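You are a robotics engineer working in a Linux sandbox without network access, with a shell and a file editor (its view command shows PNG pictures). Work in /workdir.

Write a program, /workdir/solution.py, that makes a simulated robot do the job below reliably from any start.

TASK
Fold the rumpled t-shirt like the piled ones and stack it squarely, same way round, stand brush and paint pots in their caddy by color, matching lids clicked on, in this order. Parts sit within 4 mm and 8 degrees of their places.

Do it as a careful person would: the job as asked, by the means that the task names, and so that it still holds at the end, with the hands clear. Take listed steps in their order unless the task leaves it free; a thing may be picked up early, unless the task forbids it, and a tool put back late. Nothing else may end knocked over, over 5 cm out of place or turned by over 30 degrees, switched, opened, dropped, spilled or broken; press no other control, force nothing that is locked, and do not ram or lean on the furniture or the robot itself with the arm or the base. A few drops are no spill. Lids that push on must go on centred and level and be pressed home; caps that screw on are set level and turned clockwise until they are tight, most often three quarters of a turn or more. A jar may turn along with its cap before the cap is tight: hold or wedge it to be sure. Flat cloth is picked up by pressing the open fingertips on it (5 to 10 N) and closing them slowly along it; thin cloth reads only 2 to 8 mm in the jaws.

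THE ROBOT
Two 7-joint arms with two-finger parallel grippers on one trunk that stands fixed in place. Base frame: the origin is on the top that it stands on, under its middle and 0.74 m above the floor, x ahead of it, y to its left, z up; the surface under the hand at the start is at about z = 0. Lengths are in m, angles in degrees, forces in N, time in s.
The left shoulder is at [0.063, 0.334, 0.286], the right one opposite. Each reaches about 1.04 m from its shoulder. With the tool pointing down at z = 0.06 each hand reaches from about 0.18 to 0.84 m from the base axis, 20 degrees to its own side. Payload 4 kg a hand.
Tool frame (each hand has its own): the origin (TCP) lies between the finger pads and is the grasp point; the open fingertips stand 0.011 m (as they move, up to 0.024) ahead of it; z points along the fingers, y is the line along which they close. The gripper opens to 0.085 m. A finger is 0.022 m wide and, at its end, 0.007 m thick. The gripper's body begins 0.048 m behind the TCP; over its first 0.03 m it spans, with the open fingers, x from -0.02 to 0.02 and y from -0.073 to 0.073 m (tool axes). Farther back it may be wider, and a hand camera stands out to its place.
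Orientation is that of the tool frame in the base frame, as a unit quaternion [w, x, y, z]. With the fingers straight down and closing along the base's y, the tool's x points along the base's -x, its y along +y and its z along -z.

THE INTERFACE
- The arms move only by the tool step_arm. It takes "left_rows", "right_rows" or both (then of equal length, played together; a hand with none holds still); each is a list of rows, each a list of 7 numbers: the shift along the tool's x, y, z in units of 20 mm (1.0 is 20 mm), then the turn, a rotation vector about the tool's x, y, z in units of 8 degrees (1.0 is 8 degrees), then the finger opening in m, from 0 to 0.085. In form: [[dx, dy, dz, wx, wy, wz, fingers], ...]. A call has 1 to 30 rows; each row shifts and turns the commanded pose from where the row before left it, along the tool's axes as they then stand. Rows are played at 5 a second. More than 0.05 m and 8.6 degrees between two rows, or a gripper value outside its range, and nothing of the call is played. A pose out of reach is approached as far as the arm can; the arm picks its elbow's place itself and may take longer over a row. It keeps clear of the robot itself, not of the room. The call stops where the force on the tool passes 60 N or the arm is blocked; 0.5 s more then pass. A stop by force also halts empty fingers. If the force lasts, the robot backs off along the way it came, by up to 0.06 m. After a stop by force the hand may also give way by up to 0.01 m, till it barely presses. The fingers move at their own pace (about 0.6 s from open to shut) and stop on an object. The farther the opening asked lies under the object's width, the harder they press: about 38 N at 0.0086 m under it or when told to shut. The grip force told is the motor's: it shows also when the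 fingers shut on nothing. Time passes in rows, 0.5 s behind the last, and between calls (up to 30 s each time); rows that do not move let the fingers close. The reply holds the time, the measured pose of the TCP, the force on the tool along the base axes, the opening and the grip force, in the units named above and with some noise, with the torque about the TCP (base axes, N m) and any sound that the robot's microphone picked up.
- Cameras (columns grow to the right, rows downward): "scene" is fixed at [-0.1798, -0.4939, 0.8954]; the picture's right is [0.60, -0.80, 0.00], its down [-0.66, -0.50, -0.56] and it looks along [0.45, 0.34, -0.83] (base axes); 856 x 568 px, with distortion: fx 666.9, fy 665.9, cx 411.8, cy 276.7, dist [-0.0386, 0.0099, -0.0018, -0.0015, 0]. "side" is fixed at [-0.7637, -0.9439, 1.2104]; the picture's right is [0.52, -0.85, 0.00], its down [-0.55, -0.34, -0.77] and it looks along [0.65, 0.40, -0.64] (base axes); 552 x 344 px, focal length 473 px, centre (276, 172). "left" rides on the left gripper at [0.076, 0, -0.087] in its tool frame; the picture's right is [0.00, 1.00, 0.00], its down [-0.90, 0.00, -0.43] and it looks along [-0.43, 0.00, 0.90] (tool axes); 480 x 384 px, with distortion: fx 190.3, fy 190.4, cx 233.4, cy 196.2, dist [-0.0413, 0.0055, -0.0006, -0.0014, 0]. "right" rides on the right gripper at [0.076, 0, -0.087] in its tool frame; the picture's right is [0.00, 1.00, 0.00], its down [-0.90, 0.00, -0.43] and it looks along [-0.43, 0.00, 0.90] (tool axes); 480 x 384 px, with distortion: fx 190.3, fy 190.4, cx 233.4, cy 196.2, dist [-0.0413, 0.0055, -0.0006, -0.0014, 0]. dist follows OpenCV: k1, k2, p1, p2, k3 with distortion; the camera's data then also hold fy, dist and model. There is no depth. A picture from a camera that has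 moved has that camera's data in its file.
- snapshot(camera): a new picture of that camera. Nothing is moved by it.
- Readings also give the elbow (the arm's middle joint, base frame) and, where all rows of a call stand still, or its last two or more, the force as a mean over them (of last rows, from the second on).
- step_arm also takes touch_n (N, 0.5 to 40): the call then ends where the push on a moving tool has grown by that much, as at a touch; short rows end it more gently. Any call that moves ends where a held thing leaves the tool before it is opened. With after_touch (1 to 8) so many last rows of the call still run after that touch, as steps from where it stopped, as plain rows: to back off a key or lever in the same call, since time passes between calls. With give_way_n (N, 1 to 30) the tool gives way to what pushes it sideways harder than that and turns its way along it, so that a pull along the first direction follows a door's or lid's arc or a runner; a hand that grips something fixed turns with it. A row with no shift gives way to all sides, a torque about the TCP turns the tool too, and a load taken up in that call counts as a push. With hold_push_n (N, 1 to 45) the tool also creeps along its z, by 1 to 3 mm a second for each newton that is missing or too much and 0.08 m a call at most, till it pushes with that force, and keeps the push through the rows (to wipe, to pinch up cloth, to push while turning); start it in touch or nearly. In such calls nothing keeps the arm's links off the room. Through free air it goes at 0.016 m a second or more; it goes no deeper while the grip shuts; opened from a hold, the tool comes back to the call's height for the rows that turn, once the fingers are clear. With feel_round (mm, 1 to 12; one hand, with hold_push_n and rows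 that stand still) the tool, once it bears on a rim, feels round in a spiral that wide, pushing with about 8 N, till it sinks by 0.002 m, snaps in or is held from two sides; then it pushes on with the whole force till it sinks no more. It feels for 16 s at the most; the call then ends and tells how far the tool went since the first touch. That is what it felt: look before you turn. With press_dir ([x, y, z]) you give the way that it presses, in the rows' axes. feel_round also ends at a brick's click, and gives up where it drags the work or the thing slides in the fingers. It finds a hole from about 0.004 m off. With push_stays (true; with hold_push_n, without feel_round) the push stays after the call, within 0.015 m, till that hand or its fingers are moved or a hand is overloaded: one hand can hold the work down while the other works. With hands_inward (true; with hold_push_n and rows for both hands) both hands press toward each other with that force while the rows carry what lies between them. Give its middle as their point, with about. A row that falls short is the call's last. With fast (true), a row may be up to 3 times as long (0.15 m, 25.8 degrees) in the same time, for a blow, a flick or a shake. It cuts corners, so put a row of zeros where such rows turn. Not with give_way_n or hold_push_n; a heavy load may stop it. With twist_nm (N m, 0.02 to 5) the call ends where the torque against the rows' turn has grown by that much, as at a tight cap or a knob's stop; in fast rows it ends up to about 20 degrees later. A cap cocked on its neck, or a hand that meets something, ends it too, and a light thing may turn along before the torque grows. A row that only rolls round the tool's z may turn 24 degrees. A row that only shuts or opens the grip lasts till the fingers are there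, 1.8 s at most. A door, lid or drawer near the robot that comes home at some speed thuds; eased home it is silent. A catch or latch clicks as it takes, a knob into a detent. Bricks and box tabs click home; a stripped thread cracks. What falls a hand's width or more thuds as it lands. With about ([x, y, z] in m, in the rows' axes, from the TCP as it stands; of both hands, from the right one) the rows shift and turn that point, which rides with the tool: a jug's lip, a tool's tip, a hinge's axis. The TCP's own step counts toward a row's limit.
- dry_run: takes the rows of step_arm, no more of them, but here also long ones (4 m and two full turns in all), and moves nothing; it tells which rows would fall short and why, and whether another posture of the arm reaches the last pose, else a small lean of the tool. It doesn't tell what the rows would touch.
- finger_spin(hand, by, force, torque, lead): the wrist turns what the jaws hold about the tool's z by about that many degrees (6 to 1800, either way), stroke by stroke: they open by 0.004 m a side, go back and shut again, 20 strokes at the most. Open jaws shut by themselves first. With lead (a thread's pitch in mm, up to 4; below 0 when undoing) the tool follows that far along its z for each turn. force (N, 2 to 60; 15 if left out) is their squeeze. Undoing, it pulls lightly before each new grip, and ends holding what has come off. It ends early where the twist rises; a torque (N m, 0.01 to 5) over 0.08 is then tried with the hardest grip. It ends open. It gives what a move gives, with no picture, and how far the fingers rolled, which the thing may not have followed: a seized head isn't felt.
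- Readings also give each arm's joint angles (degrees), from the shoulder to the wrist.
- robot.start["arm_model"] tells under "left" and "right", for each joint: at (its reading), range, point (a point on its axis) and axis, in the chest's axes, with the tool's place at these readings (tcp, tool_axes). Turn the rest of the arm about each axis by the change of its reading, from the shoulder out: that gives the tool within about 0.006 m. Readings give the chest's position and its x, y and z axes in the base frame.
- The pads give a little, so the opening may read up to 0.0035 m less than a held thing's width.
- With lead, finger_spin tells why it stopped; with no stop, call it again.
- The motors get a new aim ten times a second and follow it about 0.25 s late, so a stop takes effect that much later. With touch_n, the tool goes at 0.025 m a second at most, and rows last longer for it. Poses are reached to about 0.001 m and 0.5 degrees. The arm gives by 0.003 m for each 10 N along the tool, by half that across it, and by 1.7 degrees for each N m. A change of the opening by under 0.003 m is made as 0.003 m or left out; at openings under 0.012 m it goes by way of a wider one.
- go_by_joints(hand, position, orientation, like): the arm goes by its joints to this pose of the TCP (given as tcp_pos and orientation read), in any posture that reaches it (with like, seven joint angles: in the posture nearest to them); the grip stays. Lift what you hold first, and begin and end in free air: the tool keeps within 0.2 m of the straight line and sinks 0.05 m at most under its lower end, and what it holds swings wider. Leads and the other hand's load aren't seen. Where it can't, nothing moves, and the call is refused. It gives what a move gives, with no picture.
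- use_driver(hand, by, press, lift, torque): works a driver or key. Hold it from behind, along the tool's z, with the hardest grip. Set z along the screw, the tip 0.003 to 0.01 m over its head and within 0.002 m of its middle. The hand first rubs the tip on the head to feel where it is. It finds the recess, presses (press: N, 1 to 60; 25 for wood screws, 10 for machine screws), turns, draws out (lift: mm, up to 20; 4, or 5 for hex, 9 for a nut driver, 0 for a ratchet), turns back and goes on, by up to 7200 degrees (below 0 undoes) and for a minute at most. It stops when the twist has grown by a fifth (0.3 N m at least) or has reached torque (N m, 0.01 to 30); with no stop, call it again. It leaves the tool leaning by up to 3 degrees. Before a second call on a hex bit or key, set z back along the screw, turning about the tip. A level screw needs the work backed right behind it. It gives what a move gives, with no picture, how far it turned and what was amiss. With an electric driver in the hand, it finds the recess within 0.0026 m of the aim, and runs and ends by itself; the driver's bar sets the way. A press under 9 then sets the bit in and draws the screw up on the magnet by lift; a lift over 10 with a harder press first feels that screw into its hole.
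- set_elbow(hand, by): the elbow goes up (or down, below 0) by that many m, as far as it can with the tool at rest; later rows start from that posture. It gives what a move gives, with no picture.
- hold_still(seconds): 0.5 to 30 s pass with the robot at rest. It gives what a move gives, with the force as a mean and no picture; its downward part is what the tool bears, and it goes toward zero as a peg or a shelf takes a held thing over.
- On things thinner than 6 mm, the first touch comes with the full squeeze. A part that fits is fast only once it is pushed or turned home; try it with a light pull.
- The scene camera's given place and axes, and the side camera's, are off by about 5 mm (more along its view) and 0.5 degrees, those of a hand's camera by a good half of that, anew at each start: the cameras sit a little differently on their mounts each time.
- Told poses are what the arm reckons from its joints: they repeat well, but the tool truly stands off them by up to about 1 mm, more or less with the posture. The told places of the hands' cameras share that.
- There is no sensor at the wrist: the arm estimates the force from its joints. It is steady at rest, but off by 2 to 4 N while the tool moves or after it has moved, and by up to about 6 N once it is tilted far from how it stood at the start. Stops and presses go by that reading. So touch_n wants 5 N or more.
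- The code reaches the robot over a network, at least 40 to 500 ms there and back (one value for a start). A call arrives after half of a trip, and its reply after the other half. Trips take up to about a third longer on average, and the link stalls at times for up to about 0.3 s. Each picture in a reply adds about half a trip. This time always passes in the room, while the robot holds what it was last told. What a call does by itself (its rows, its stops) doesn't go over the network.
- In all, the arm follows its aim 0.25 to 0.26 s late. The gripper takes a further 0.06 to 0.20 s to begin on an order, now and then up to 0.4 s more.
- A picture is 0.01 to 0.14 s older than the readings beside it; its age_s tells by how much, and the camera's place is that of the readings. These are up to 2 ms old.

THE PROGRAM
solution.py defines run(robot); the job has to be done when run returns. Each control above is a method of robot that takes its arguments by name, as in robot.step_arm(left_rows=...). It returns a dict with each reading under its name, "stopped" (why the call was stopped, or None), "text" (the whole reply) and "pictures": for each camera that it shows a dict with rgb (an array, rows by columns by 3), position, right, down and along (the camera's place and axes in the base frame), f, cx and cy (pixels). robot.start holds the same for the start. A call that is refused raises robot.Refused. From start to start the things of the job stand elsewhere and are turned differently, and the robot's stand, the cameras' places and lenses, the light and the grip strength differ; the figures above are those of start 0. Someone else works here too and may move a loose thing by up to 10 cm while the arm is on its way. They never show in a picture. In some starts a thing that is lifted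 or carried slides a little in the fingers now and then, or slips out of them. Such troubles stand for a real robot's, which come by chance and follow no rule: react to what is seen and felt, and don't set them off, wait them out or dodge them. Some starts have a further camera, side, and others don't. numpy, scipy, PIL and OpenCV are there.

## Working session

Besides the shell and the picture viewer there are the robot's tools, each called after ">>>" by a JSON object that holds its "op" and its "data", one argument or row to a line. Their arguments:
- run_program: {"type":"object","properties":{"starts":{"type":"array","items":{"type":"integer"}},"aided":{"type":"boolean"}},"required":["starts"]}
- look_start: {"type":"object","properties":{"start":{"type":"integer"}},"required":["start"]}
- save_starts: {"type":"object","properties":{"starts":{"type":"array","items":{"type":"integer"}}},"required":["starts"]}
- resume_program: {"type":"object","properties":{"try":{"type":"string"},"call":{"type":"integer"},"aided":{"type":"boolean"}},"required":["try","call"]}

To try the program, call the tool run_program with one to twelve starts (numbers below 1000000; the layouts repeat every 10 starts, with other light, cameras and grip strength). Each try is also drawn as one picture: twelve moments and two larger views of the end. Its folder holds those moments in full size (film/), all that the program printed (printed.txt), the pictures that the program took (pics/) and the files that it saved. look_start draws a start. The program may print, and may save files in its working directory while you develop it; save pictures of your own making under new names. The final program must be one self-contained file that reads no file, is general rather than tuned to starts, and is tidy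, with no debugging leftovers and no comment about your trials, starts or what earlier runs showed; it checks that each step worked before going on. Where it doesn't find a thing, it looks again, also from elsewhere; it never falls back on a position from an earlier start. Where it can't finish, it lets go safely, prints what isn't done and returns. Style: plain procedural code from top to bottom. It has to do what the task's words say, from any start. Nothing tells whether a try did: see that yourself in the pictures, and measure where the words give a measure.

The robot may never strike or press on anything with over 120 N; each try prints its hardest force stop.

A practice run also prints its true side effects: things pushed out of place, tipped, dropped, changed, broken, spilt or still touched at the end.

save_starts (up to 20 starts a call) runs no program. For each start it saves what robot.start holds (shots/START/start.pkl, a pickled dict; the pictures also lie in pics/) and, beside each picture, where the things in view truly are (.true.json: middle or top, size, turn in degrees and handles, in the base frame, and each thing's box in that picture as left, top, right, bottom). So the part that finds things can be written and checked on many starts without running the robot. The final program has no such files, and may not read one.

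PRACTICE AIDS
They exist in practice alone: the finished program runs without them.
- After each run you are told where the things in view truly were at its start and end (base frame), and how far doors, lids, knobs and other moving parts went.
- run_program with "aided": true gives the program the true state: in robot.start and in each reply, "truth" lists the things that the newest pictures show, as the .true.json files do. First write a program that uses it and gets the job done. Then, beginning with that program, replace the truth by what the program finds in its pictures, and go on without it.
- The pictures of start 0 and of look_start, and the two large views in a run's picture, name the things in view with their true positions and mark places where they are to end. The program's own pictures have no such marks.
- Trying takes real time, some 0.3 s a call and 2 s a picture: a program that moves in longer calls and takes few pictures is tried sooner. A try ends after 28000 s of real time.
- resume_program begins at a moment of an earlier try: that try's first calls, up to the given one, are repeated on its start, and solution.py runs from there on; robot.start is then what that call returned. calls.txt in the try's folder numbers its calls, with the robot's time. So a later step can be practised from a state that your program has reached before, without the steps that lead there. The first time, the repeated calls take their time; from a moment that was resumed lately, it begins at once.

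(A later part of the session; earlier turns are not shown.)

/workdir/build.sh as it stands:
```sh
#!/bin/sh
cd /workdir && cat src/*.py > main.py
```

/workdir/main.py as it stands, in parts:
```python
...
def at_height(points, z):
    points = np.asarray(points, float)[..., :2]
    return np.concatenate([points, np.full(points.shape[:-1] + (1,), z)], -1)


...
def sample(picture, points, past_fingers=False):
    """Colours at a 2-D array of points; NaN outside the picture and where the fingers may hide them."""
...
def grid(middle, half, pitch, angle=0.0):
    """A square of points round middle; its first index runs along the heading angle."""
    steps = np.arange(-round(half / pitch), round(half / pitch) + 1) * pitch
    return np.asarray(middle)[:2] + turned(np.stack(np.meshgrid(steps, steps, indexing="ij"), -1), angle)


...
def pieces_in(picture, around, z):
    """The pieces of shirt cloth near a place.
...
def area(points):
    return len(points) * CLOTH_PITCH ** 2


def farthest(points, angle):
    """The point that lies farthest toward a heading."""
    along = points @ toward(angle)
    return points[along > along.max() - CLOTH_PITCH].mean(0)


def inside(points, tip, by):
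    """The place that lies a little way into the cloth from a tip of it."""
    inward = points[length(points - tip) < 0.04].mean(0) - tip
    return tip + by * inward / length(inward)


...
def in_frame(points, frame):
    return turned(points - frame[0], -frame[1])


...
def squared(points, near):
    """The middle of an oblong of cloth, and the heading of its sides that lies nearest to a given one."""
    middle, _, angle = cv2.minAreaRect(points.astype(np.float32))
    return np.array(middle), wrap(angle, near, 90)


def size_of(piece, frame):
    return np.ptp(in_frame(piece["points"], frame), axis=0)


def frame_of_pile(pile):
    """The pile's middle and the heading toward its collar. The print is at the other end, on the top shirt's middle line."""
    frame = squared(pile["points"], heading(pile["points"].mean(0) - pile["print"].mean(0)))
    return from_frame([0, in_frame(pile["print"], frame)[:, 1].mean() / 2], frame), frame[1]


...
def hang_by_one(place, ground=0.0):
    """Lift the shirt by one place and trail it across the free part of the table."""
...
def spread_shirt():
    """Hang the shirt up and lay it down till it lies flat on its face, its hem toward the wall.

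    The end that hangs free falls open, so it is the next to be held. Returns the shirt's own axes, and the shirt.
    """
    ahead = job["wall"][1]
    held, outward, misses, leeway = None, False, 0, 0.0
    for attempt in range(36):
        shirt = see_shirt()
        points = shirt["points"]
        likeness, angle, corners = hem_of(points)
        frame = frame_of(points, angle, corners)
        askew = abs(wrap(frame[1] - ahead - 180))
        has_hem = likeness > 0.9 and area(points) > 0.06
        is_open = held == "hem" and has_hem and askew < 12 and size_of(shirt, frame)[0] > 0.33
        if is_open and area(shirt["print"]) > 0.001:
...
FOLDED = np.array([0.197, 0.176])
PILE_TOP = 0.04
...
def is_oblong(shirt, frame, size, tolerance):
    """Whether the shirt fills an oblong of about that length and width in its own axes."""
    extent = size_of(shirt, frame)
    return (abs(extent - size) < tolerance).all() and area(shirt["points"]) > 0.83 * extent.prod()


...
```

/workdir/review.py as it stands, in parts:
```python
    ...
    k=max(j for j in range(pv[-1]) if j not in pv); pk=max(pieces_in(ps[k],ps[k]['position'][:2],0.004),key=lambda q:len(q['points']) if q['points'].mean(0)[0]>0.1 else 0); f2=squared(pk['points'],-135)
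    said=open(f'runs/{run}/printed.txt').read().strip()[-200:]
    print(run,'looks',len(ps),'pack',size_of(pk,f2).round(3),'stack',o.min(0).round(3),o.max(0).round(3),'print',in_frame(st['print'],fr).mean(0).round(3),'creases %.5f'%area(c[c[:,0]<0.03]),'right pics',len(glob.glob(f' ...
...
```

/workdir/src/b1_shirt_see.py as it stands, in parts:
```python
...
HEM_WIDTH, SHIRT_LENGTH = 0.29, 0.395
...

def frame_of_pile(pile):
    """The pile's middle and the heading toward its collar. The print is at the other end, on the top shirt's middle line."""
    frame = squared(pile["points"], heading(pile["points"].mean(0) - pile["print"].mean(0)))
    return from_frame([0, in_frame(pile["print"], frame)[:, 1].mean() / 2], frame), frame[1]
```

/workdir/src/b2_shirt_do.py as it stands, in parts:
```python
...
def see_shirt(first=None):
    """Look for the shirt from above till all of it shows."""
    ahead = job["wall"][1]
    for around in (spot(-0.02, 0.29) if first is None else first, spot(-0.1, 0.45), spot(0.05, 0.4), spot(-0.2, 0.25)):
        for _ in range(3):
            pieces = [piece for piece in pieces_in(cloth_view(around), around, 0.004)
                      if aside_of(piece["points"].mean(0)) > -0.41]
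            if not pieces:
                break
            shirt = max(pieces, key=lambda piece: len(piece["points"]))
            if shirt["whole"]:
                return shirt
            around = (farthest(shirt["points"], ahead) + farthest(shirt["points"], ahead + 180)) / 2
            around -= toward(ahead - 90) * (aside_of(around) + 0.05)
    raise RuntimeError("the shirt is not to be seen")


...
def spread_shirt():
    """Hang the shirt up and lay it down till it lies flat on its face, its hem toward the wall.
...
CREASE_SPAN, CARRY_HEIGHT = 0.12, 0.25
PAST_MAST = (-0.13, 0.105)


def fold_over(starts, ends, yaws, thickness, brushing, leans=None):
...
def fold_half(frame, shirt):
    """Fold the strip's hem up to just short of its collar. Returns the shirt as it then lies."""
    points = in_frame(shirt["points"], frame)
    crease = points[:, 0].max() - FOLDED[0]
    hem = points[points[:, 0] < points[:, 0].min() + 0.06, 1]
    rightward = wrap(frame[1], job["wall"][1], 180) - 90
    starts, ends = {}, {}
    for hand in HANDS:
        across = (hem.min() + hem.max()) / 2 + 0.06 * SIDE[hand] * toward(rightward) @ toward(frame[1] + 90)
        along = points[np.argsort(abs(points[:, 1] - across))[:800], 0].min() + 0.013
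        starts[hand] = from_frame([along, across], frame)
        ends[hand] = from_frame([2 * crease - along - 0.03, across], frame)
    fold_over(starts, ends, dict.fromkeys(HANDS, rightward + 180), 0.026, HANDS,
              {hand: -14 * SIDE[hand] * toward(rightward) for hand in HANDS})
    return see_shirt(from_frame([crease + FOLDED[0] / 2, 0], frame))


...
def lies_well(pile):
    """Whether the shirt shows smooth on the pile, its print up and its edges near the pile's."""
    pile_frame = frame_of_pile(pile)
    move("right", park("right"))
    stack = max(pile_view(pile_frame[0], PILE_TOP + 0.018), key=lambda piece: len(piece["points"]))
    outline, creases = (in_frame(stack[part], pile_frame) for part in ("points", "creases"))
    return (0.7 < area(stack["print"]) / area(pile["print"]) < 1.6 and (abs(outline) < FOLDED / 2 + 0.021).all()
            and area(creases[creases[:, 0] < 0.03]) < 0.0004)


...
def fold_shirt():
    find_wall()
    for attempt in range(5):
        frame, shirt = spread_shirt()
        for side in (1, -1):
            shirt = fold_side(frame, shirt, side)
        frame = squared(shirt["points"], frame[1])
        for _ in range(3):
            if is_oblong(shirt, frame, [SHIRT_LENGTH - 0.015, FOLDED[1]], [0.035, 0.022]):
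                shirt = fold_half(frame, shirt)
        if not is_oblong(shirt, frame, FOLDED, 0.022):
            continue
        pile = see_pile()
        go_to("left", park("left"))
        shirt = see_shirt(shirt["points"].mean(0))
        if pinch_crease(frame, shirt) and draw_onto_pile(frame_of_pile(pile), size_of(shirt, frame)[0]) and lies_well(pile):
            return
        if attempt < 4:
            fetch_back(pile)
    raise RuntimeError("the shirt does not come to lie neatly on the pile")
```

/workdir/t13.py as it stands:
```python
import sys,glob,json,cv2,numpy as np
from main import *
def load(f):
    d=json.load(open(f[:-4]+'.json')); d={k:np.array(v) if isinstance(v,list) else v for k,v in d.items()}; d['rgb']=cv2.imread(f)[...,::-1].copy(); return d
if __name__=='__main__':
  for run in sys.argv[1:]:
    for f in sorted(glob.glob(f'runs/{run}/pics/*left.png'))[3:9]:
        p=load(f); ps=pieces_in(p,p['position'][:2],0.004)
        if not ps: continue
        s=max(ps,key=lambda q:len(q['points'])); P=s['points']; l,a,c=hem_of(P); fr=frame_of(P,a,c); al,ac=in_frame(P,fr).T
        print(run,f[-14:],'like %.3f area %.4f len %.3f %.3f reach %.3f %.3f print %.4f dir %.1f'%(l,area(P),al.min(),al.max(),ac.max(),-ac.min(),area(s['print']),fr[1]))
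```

```bash
cd /workdir; cat > t90.py <<'E'
import sys,glob,cv2,numpy as np,pickle
from multiprocessing import Pool
from t13 import *
def tile(p,fr,z,half=0.115):
    P=grid(fr[0],half,0.0015,fr[1])[::-1,::-1]
    im=np.nan_to_num(sample(p,at_height(P,z),True)); return (im*min(2.2,200/np.percentile(im,80))).clip(0,255).astype(np.uint8).copy()
def big(p): return max(pieces_in(p,p['position'][:2],0.004),key=lambda q:len(q['points']) if q['points'].mean(0)[0]>0.1 else 0)
def one(run):
  try:
    fs=sorted(glob.glob(f'runs/{run}/pics/*left.png'))[1:]
    pos=[json.load(open(f[:-4]+'.json'))['position'] for f in fs]
    pv=[i for i,p in enumerate(pos) if p[0]<0.05 and p[2]<0.41]
    if not pv: return
    k=pv[0]-1
    p=load(fs[k]); pk=big(p); f2=squared(pk['points'],-135)
    st=big(load(fs[k-1])); f1=squared(st['points'],-135); o=in_frame(st['points'],f1)
    hem=o[o[:,0]<o[:,0].min()+0.03,1]; hem6=o[o[:,0]<o[:,0].min()+0.06,1]
    c=in_frame(pk['creases'],f2)
    i=pv[0]
    while i+1 in pv: i+=1
    pile=max([q for q in pieces_in(load(fs[i]),(-0.13,0.15),PILE_TOP-0.008) if len(q['print'])],key=lambda q:len(q['points'])); fr=frame_of_pile(pile)
    j=[x for x in pv if x>i]
    if not j: return
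    q=load(fs[j[0]]); s=max(pieces_in(q,fr[0],0.058),key=lambda q:len(q['points'])); so=in_frame(s['points'],fr)
    return dict(run=run,im=tile(p,f2,0.012),im2=tile(q,fr,0.058,0.13),hem=np.ptp(hem),hem6=np.ptp(hem6),strip=np.ptp(o,axis=0),c=c,size=size_of(pk,f2),fill=area(pk['points'])/size_of(pk,f2).prod(),lo=so.min(0),hi=so.max(0),redo=len(j)>1,pk=in_frame(pk['points'],f2),so=so,o=o)
  except Exception as e: print(run,e)
if __name__=='__main__':
    runs=[r.split('/')[1] for n in ('047','050','052','055','059','060','066') for r in sorted(glob.glob(f'runs/{n}_*'))]
    R=[r for r in Pool(2).map(one,runs) if r]
    pickle.dump(R,open('/tmp/packs.pkl','wb'))
    for r in R: r['s']=area(r['c'][r['c'][:,0]<0.03])
    R.sort(key=lambda r:-r['s'])
    for r in R: print(r['run'],'crease %.5f'%r['s'],'hem %.3f %.3f'%(r['hem'],r['hem6']),'strip',r['strip'].round(3),'size',r['size'].round(3),'fill %.2f'%r['fill'],'over',(np.maximum(-r['lo'],r['hi'])-FOLDED/2).round(3),r['redo'])
    T=[]
    for r in R:
        im=r['im'].copy(); cv2.putText(im,'%s %d'%(r['run'].split('start')[1],r['s']*1e5),(2,150),0,0.5,(255,0,0),2); T.append(im)
    T+=[T[0]*0]*(-len(T)%12)
    cv2.imwrite('v/z.png',np.vstack([np.hstack(T[i:i+12]) for i in range(0,len(T),12)])[...,::-1])
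E
time python3 t90.py
```

```text
066_start226 crease 0.00236 hem 0.124 0.128 strip [0.375 0.176] size [0.195 0.175] fill 0.92 over [0.003 0.016] False
055_start182 crease 0.00134 hem 0.140 0.144 strip [0.376 0.171] size [0.189 0.177] fill 0.92 over [0.003 0.011] False
059_start210 crease 0.00108 hem 0.161 0.164 strip [0.388 0.173] size [0.196 0.179] fill 0.93 over [0.005 0.008] False
066_start224 crease 0.00098 hem 0.119 0.134 strip [0.379 0.173] size [0.196 0.174] fill 0.91 over [0.011 0.002] False
047_start122 crease 0.00081 hem 0.131 0.144 strip [0.377 0.181] size [0.192 0.186] fill 0.91 over [0.005 0.017] False
066_start221 crease 0.00064 hem 0.148 0.153 strip [0.382 0.18 ] size [0.192 0.183] fill 0.92 over [0.005 0.019] False
055_start176 crease 0.00063 hem 0.138 0.144 strip [0.38  0.184] size [0.192 0.185] fill 0.89 over [0.001 0.007] False
055_start174 crease 0.00056 hem 0.145 0.150 strip [0.382 0.175] size [0.187 0.177] fill 0.94 over [0.006 0.01 ] False
059_start212 crease 0.00054 hem 0.147 0.154 strip [0.382 0.179] size [0.189 0.179] fill 0.92 over [-0.003  0.017] False
059_start206 crease 0.00050 hem 0.141 0.143 strip [0.372 0.183] size [0.191 0.182] fill 0.90 over [0.001 0.013] False
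055_start177 crease 0.00041 hem 0.152 0.154 strip [0.391 0.166] size [0.187 0.175] fill 0.94 over [0.001 0.014] False
047_start120 crease 0.00040 hem 0.140 0.149 strip [0.38  0.178] size [0.191 0.177] fill 0.92 over [-0.     0.008] False
047_start127 crease 0.00038 hem 0.156 0.158 strip [0.387 0.168] size [0.2  0.17] fill 0.93 over [0.002 0.023] True
055_start181 crease 0.00035 hem 0.129 0.136 strip [0.377 0.17 ] size [0.191 0.17 ] fill 0.93 over [0.007 0.015] False
047_start124 crease 0.00029 hem 0.122 0.137 strip [0.373 0.169] size [0.187 0.168] fill 0.93 over [-0.001  0.001] False
055_start179 crease 0.00029 hem 0.147 0.156 strip [0.383 0.173] size [0.189 0.175] fill 0.95 over [0.005 0.003] False
047_start123 crease 0.00026 hem 0.147 0.152 strip [0.385 0.17 ] size [0.187 0.173] fill 0.96 over [0.005 0.004] False
047_start129 crease 0.00026 hem 0.134 0.145 strip [0.382 0.177] size [0.191 0.175] fill 0.92 over [0.007 0.007] False
066_start217 crease 0.00024 hem 0.154 0.161 strip [0.387 0.166] size [0.189 0.169] fill 0.96 over [0.001 0.004] False
047_start121 crease 0.00023 hem 0.145 0.148 strip [0.384 0.163] size [0.191 0.161] fill 0.95 over [0.002 0.002] False
047_start125 crease 0.00023 hem 0.154 0.159 strip [0.382 0.175] size [0.198 0.175] fill 0.94 over [0.001 0.004] False
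059_start205 crease 0.00022 hem 0.145 0.149 strip [0.382 0.166] size [0.192 0.168] fill 0.94 over [-0.001  0.005] False
066_start218 crease 0.00020 hem 0.140 0.147 strip [0.381 0.171] size [0.191 0.177] fill 0.92 over [0.001 0.013] False
066_start223 crease 0.00019 hem 0.154 0.156 strip [0.391 0.174] size [0.192 0.176] fill 0.92 over [0.    0.013] False
066_start220 crease 0.00018 hem 0.140 0.145 strip [0.385 0.169] size [0.194 0.17 ] fill 0.94 over [0.005 0.001] False
059_start204 crease 0.00014 hem 0.152 0.159 strip [0.387 0.179] size [0.189 0.179] fill 0.93 over [0.002 0.009] False
066_start216 crease 0.00014 hem 0.145 0.149 strip [0.385 0.177] size [0.191 0.177] fill 0.93 over [0.007 0.017] False
055_start173 crease 0.00011 hem 0.145 0.147 strip [0.379 0.166] size [0.196 0.167] fill 0.92 over [0.007 0.002] False
059_start214 crease 0.00009 hem 0.144 0.151 strip [0.383 0.174] size [0.189 0.172] fill 0.95 over [0.005 0.007] False
059_start209 crease 0.00009 hem 0.140 0.145 strip [0.382 0.161] size [0.189 0.166] fill 0.94 over [-0.001  0.002] False
059_start213 crease 0.00008 hem 0.165 0.167 strip [0.383 0.18 ] size [0.193 0.182] fill 0.94 over [0.002 0.015] False
066_start215 crease 0.00008 hem 0.149 0.151 strip [0.38  0.169] size [0.184 0.179] fill 0.95 over [0.001 0.004] False
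066_start225 crease 0.00008 hem 0.141 0.145 strip [0.381 0.171] size [0.185 0.171] fill 0.94 over [0.008 0.012] False
047_start126 crease 0.00007 hem 0.147 0.154 strip [0.386 0.181] size [0.189 0.182] fill 0.93 over [0.006 0.017] False
059_start203 crease 0.00006 hem 0.152 0.157 strip [0.384 0.168] size [0.187 0.17 ] fill 0.96 over [0.002 0.008] False
059_start208 crease 0.00006 hem 0.153 0.159 strip [0.387 0.17 ] size [0.189 0.174] fill 0.95 over [0.001 0.007] False
066_start219 crease 0.00006 hem 0.149 0.152 strip [0.382 0.16 ] size [0.193 0.162] fill 0.94 over [0.005 0.007] False
055_start175 crease 0.00005 hem 0.164 0.168 strip [0.392 0.182] size [0.194 0.182] fill 0.95 over [0.007 0.015] False
055_start180 crease 0.00005 hem 0.152 0.156 strip [0.384 0.18 ] size [0.191 0.18 ] fill 0.94 over [0.004 0.012] False
059_start211 crease 0.00005 hem 0.156 0.159 strip [0.392 0.173] size [0.191 0.181] fill 0.93 over [0.006 0.014] False
059_start207 crease 0.00004 hem 0.138 0.151 strip [0.382 0.163] size [0.185 0.167] fill 0.95 over [-0.     0.002] False
047_start128 crease 0.00004 hem 0.156 0.159 strip [0.384 0.177] size [0.191 0.182] fill 0.93 over [0.01  0.019] False
055_start187 crease 0.00004 hem 0.154 0.155 strip [0.382 0.169] size [0.198 0.171] fill 0.92 over [-0.003  0.002] False
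055_start189 crease 0.00003 hem 0.163 0.164 strip [0.377 0.166] size [0.194 0.169] fill 0.93 over [-0.001  0.009] False
047_start131 crease 0.00003 hem 0.150 0.152 strip [0.387 0.163] size [0.191 0.163] fill 0.96 over [0.    0.003] False
055_start178 crease 0.00002 hem 0.152 0.159 strip [0.386 0.17 ] size [0.197 0.171] fill 0.94 over [0.002 0.005] False
047_start137 crease 0.00000 hem 0.157 0.161 strip [0.386 0.168] size [0.184 0.173] fill 0.96 over [0.001 0.017] False
066_start222 crease 0.00000 hem 0.154 0.156 strip [0.383 0.16 ] size [0.191 0.162] fill 0.95 over [-0.002  0.003] False
real	0m14.534s
user	0m24.605s
sys	0m0.707s
```

View /workdir/v/z.png

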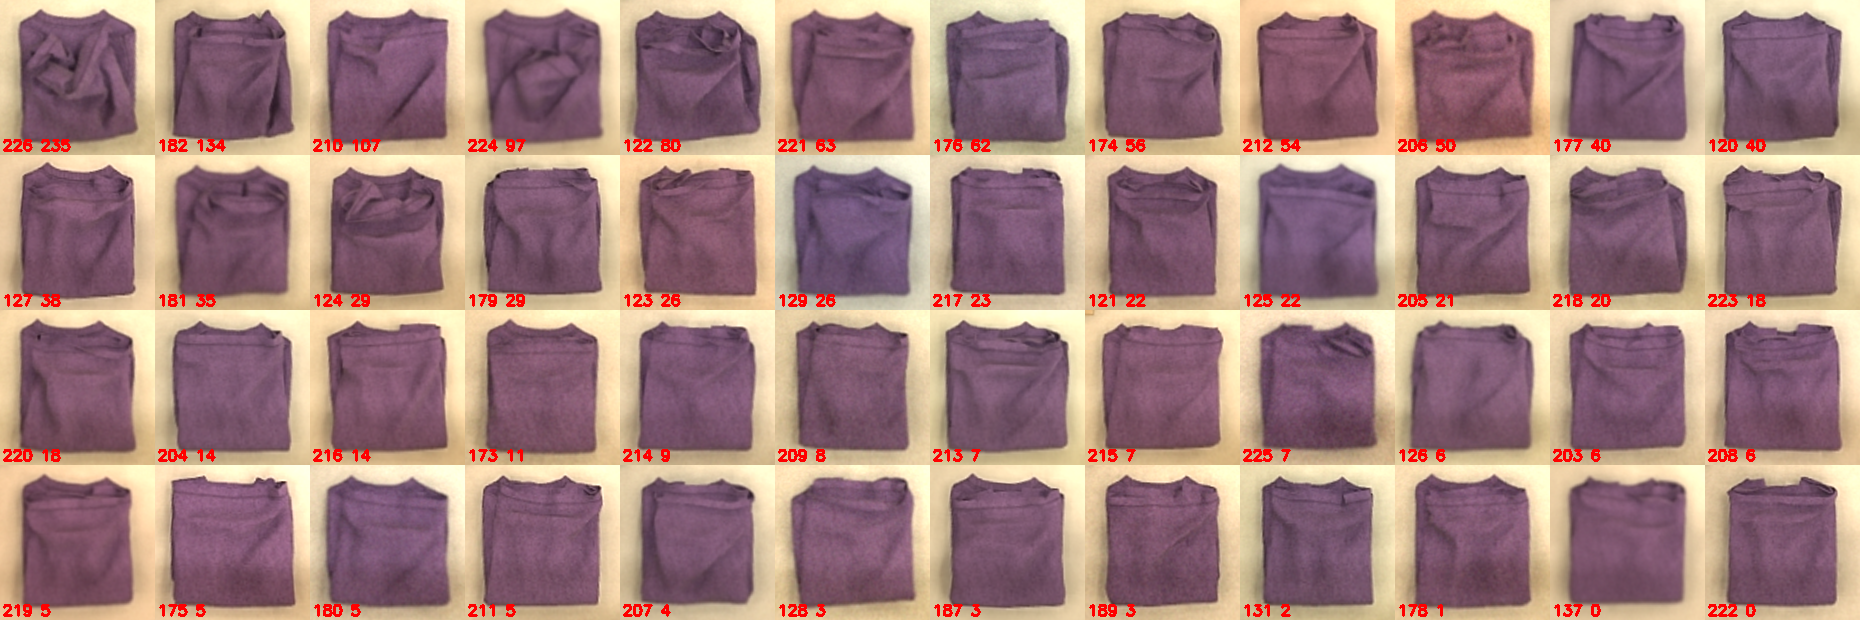

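```bash
cd /workdir; cat > t91.py <<'E'
import glob,json
from multiprocessing import Pool
from t13 import *
def one(run):
    fs=sorted(glob.glob(f'runs/{run}/pics/*left.png'))[1:]
    if len(fs)<15: return
    s=''
    for f in fs:
        p=load(f)
        if p['position'][0]<0.05: s+='P'; continue
        ps=[q for q in pieces_in(p,p['position'][:2],0.004) if q['points'].mean(0)[0]>0.1]
        if not ps: s+='-'; continue
        q=max(ps,key=lambda q:len(q['points'])); fr=squared(q['points'],-135)
        s+='K' if is_oblong(q,fr,FOLDED,0.03) else 'S' if is_oblong(q,fr,[0.38,0.176],0.035) else 'F' if area(q['points'])>0.1 else '.'
    return run,s,open(f'runs/{run}/printed.txt').read().strip()[-90:].replace('\n','|')
if __name__=='__main__':
    runs=[r.split('/')[1] for n in range(36,67) for r in sorted(glob.glob(f'runs/{n:03d}_*'))]
    for r in Pool(2).map(one,runs):
        if r and (r[1].count('S')>1 or r[1].count('K')>2): print(*r)
E
time timeout 150 python3 t91.py
```

```text
039_start91 ....F.SKPPKPPP-.........FFFFF.SKPPKP 
045_start101 ....F.SS...................F.FF.SKPPKP 
047_start127 ---.F.SKPKPPP-......F.SKPK fold the shirt and stack it; stand the brush and the pots in the caddy; click the lids on.
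real	0m15.895s
user	0m23.500s
sys	0m0.877s
```

```bash
cd /workdir; python3 - <<'E'
p='src/b1_shirt_see.py'; s=open(p).read()
s=s.replace('''def frame_of_pile(pile):''','''def hem_across(points, depth):
    """Where the points of a strip's hem end lie across it; they are given in its own axes."""
    return points[points[:, 0] < points[:, 0].min() + depth, 1]


def creased_area(piece, frame):
    """How much of a folded shirt lies in creases, leaving out the end with its collar and hem."""
    creases = in_frame(piece["creases"], frame)
    return area(creases[creases[:, 0] < 0.03])


def frame_of_pile(pile):''')
open(p,'w').write(s)
p='src/b2_shirt_do.py'; s=open(p).read()
def rep(a,b):
    global s
    assert s.count(a)==1,a
    s=s.replace(a,b)
rep('''    hem = points[points[:, 0] < points[:, 0].min() + 0.06, 1]
''','''    hem = hem_across(points, 0.06)
''')
rep('''    outline, creases = (in_frame(stack[part], pile_frame) for part in ("points", "creases"))
    return (0.7 < area(stack["print"]) / area(pile["print"]) < 1.6 and (abs(outline) < FOLDED / 2 + 0.021).all()
            and area(creases[creases[:, 0] < 0.03]) < 0.0004)''','''    return (0.7 < area(stack["print"]) / area(pile["print"]) < 1.6 and creased_area(stack, pile_frame) < 0.0004
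            and (abs(in_frame(stack["points"], pile_frame)) < FOLDED / 2 + 0.021).all())''')
rep('''    for attempt in range(5):
        frame, shirt = spread_shirt()''','''    for attempt in range(FOLD_ATTEMPTS):
        frame, shirt = spread_shirt()''')
rep('''        for _ in range(3):
            if is_oblong(shirt, frame, [SHIRT_LENGTH - 0.015, FOLDED[1]], [0.035, 0.022]):
                shirt = fold_half(frame, shirt)
        if not is_oblong(shirt, frame, FOLDED, 0.022):
            continue
''','''        for _ in range(3):
            # The hem has to be wide enough for both hands to get a full pinch of it.
            if (is_oblong(shirt, frame, [SHIRT_LENGTH - 0.015, FOLDED[1]], [0.035, 0.022])
                    and np.ptp(hem_across(in_frame(shirt["points"], frame), 0.03)) > 0.133):
                shirt = fold_half(frame, shirt)
        creased = creased_area(shirt, squared(shirt["points"], frame[1]))
        if not is_oblong(shirt, frame, FOLDED, 0.022) or creased > 0.0006 + 0.0002 * attempt:
            continue
''')
rep('''        if attempt < 4:''','''        if attempt < FOLD_ATTEMPTS - 1:''')
rep('''PAST_MAST = (-0.13, 0.105)
''','''PAST_MAST = (-0.13, 0.105)
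FOLD_ATTEMPTS = 8
''')
open(p,'w').write(s)
E
cat src/*.py > /tmp/new.py; diff main_066.py /tmp/new.py
```

```text
390a391,401
> def hem_across(points, depth):
>     """Where the points of a strip's hem end lie across it; they are given in its own axes."""
>     return points[points[:, 0] < points[:, 0].min() + depth, 1]
> 
> 
> def creased_area(piece, frame):
>     """How much of a folded shirt lies in creases, leaving out the end with its collar and hem."""
>     creases = in_frame(piece["creases"], frame)
>     return area(creases[creases[:, 0] < 0.03])
> 
> 
617a629
> FOLD_ATTEMPTS = 8
669c681
<     hem = points[points[:, 0] < points[:, 0].min() + 0.06, 1]
---
>     hem = hem_across(points, 0.06)
776,778c788,789
<     outline, creases = (in_frame(stack[part], pile_frame) for part in ("points", "creases"))
<     return (0.7 < area(stack["print"]) / area(pile["print"]) < 1.6 and (abs(outline) < FOLDED / 2 + 0.021).all()
<             and area(creases[creases[:, 0] < 0.03]) < 0.0004)
---
>     return (0.7 < area(stack["print"]) / area(pile["print"]) < 1.6 and creased_area(stack, pile_frame) < 0.0004
>             and (abs(in_frame(stack["points"], pile_frame)) < FOLDED / 2 + 0.021).all())
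801c812
<     for attempt in range(5):
---
>     for attempt in range(FOLD_ATTEMPTS):
807c818,820
<             if is_oblong(shirt, frame, [SHIRT_LENGTH - 0.015, FOLDED[1]], [0.035, 0.022]):
---
>             # The hem has to be wide enough for both hands to get a full pinch of it.
>             if (is_oblong(shirt, frame, [SHIRT_LENGTH - 0.015, FOLDED[1]], [0.035, 0.022])
>                     and np.ptp(hem_across(in_frame(shirt["points"], frame), 0.03)) > 0.133):
809c822,823
<         if not is_oblong(shirt, frame, FOLDED, 0.022):
---
>         creased = creased_area(shirt, squared(shirt["points"], frame[1]))
>         if not is_oblong(shirt, frame, FOLDED, 0.022) or creased > 0.0006 + 0.0002 * attempt:
816c830
<         if attempt < 4:
---
>         if attempt < FOLD_ATTEMPTS - 1:
```

```bash
cd /workdir; cat runs/047_start127/printed.txt | tail -3; diff <(sed -n '/^def see_pile/,/^def on_crease/p;/^def fold_shirt/,/^# ---/p' runs/047_start127/solution.py) <(sed -n '/^def see_pile/,/^def on_crease/p;/^def fold_shirt/,/^# ---/p' main_066.py)
python3 - <<'E'
p='src/b2_shirt_do.py'; s=open(p).read()
def rep(a,b):
    global s
    assert s.count(a)==1,a
    s=s.replace(a,b)
rep('''creased > 0.0006 + 0.0002 * attempt:
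            continue
''','''creased > 0.0006 + 0.0002 * attempt:
            hang_by_one(inside(shirt["points"], farthest(shirt["points"], frame[1]), 0.012))
            continue
''')
rep("for attempt in range(36):","for attempt in range(54):")
open(p,'w').write(s)
E
./build.sh; sed -n '/^def fold_shirt/,/^# ---/p' main.py; python3 - <<'E'
import glob
from t13 import *
for run in ('066_start224','066_start226','066_start222'):
    fs=sorted(glob.glob(f'/workdir/runs/{run}/pics/*left.png'))[1:]
    ps=[load(f) for f in fs]; k=[i for i,p in enumerate(ps) if p['position'][0]<0.05][0]-1
    big=lambda p:max(pieces_in(p,p['position'][:2],0.004),key=lambda q:len(q['points']) if q['points'].mean(0)[0]>0.1 else 0)
    st,pk=big(ps[k-1]),big(ps[k]); fr=squared(st['points'],-135)
    print(run,np.ptp(hem_across(in_frame(st['points'],fr),0.03)),creased_area(pk,squared(pk['points'],fr[1])),in_frame(inside(pk['points'],farthest(pk['points'],fr[1]),0.012),fr),creased_area({'creases':np.zeros((0,2))},fr))
E
```

```text
Stopped: the right arm does not get back round the mast. Not done: fold the shirt and stack it; stand the brush and the pots in the caddy; click the lids on.
25c25
<             if is_oblong(shirt, frame, [SHIRT_LENGTH - 0.01, FOLDED[1]], [0.03, 0.022]):
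---
>             if is_oblong(shirt, frame, [SHIRT_LENGTH - 0.015, FOLDED[1]], [0.035, 0.022]):
def fold_shirt():
    find_wall()
    for attempt in range(FOLD_ATTEMPTS):
        frame, shirt = spread_shirt()
        for side in (1, -1):
            shirt = fold_side(frame, shirt, side)
        frame = squared(shirt["points"], frame[1])
        for _ in range(3):
            # The hem has to be wide enough for both hands to get a full pinch of it.
            if (is_oblong(shirt, frame, [SHIRT_LENGTH - 0.015, FOLDED[1]], [0.035, 0.022])
                    and np.ptp(hem_across(in_frame(shirt["points"], frame), 0.03)) > 0.133):
                shirt = fold_half(frame, shirt)
        creased = creased_area(shirt, squared(shirt["points"], frame[1]))
        if not is_oblong(shirt, frame, FOLDED, 0.022) or creased > 0.0006 + 0.0002 * attempt:
            hang_by_one(inside(shirt["points"], farthest(shirt["points"], frame[1]), 0.012))
            continue
        pile = see_pile()
        go_to("left", park("left"))
        shirt = see_shirt(shirt["points"].mean(0))
        if pinch_crease(frame, shirt) and draw_onto_pile(frame_of_pile(pile), size_of(shirt, frame)[0]) and lies_well(pile):
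            return
        if attempt < FOLD_ATTEMPTS - 1:
            fetch_back(pile)
    raise RuntimeError("the shirt does not come to lie neatly on the pile")


# ---------------------------------------------------------------- seeing the paint things
066_start224 0.11852393687228654 0.0009750000000000001 [ 0.16989327 -0.01117876] 0.0
066_start226 0.12419577350812433 0.0023562500000000003 [0.16945337 0.05163279] 0.0
066_start222 0.15405113836708315 0.0 [ 0.17413829 -0.03111379] 0.0
```

```bash
cd /workdir; cp main.py solution.py; cp main.py main_067.py; python3 -m pyflakes solution.py 2>/dev/null
```

```text
(no output)
```

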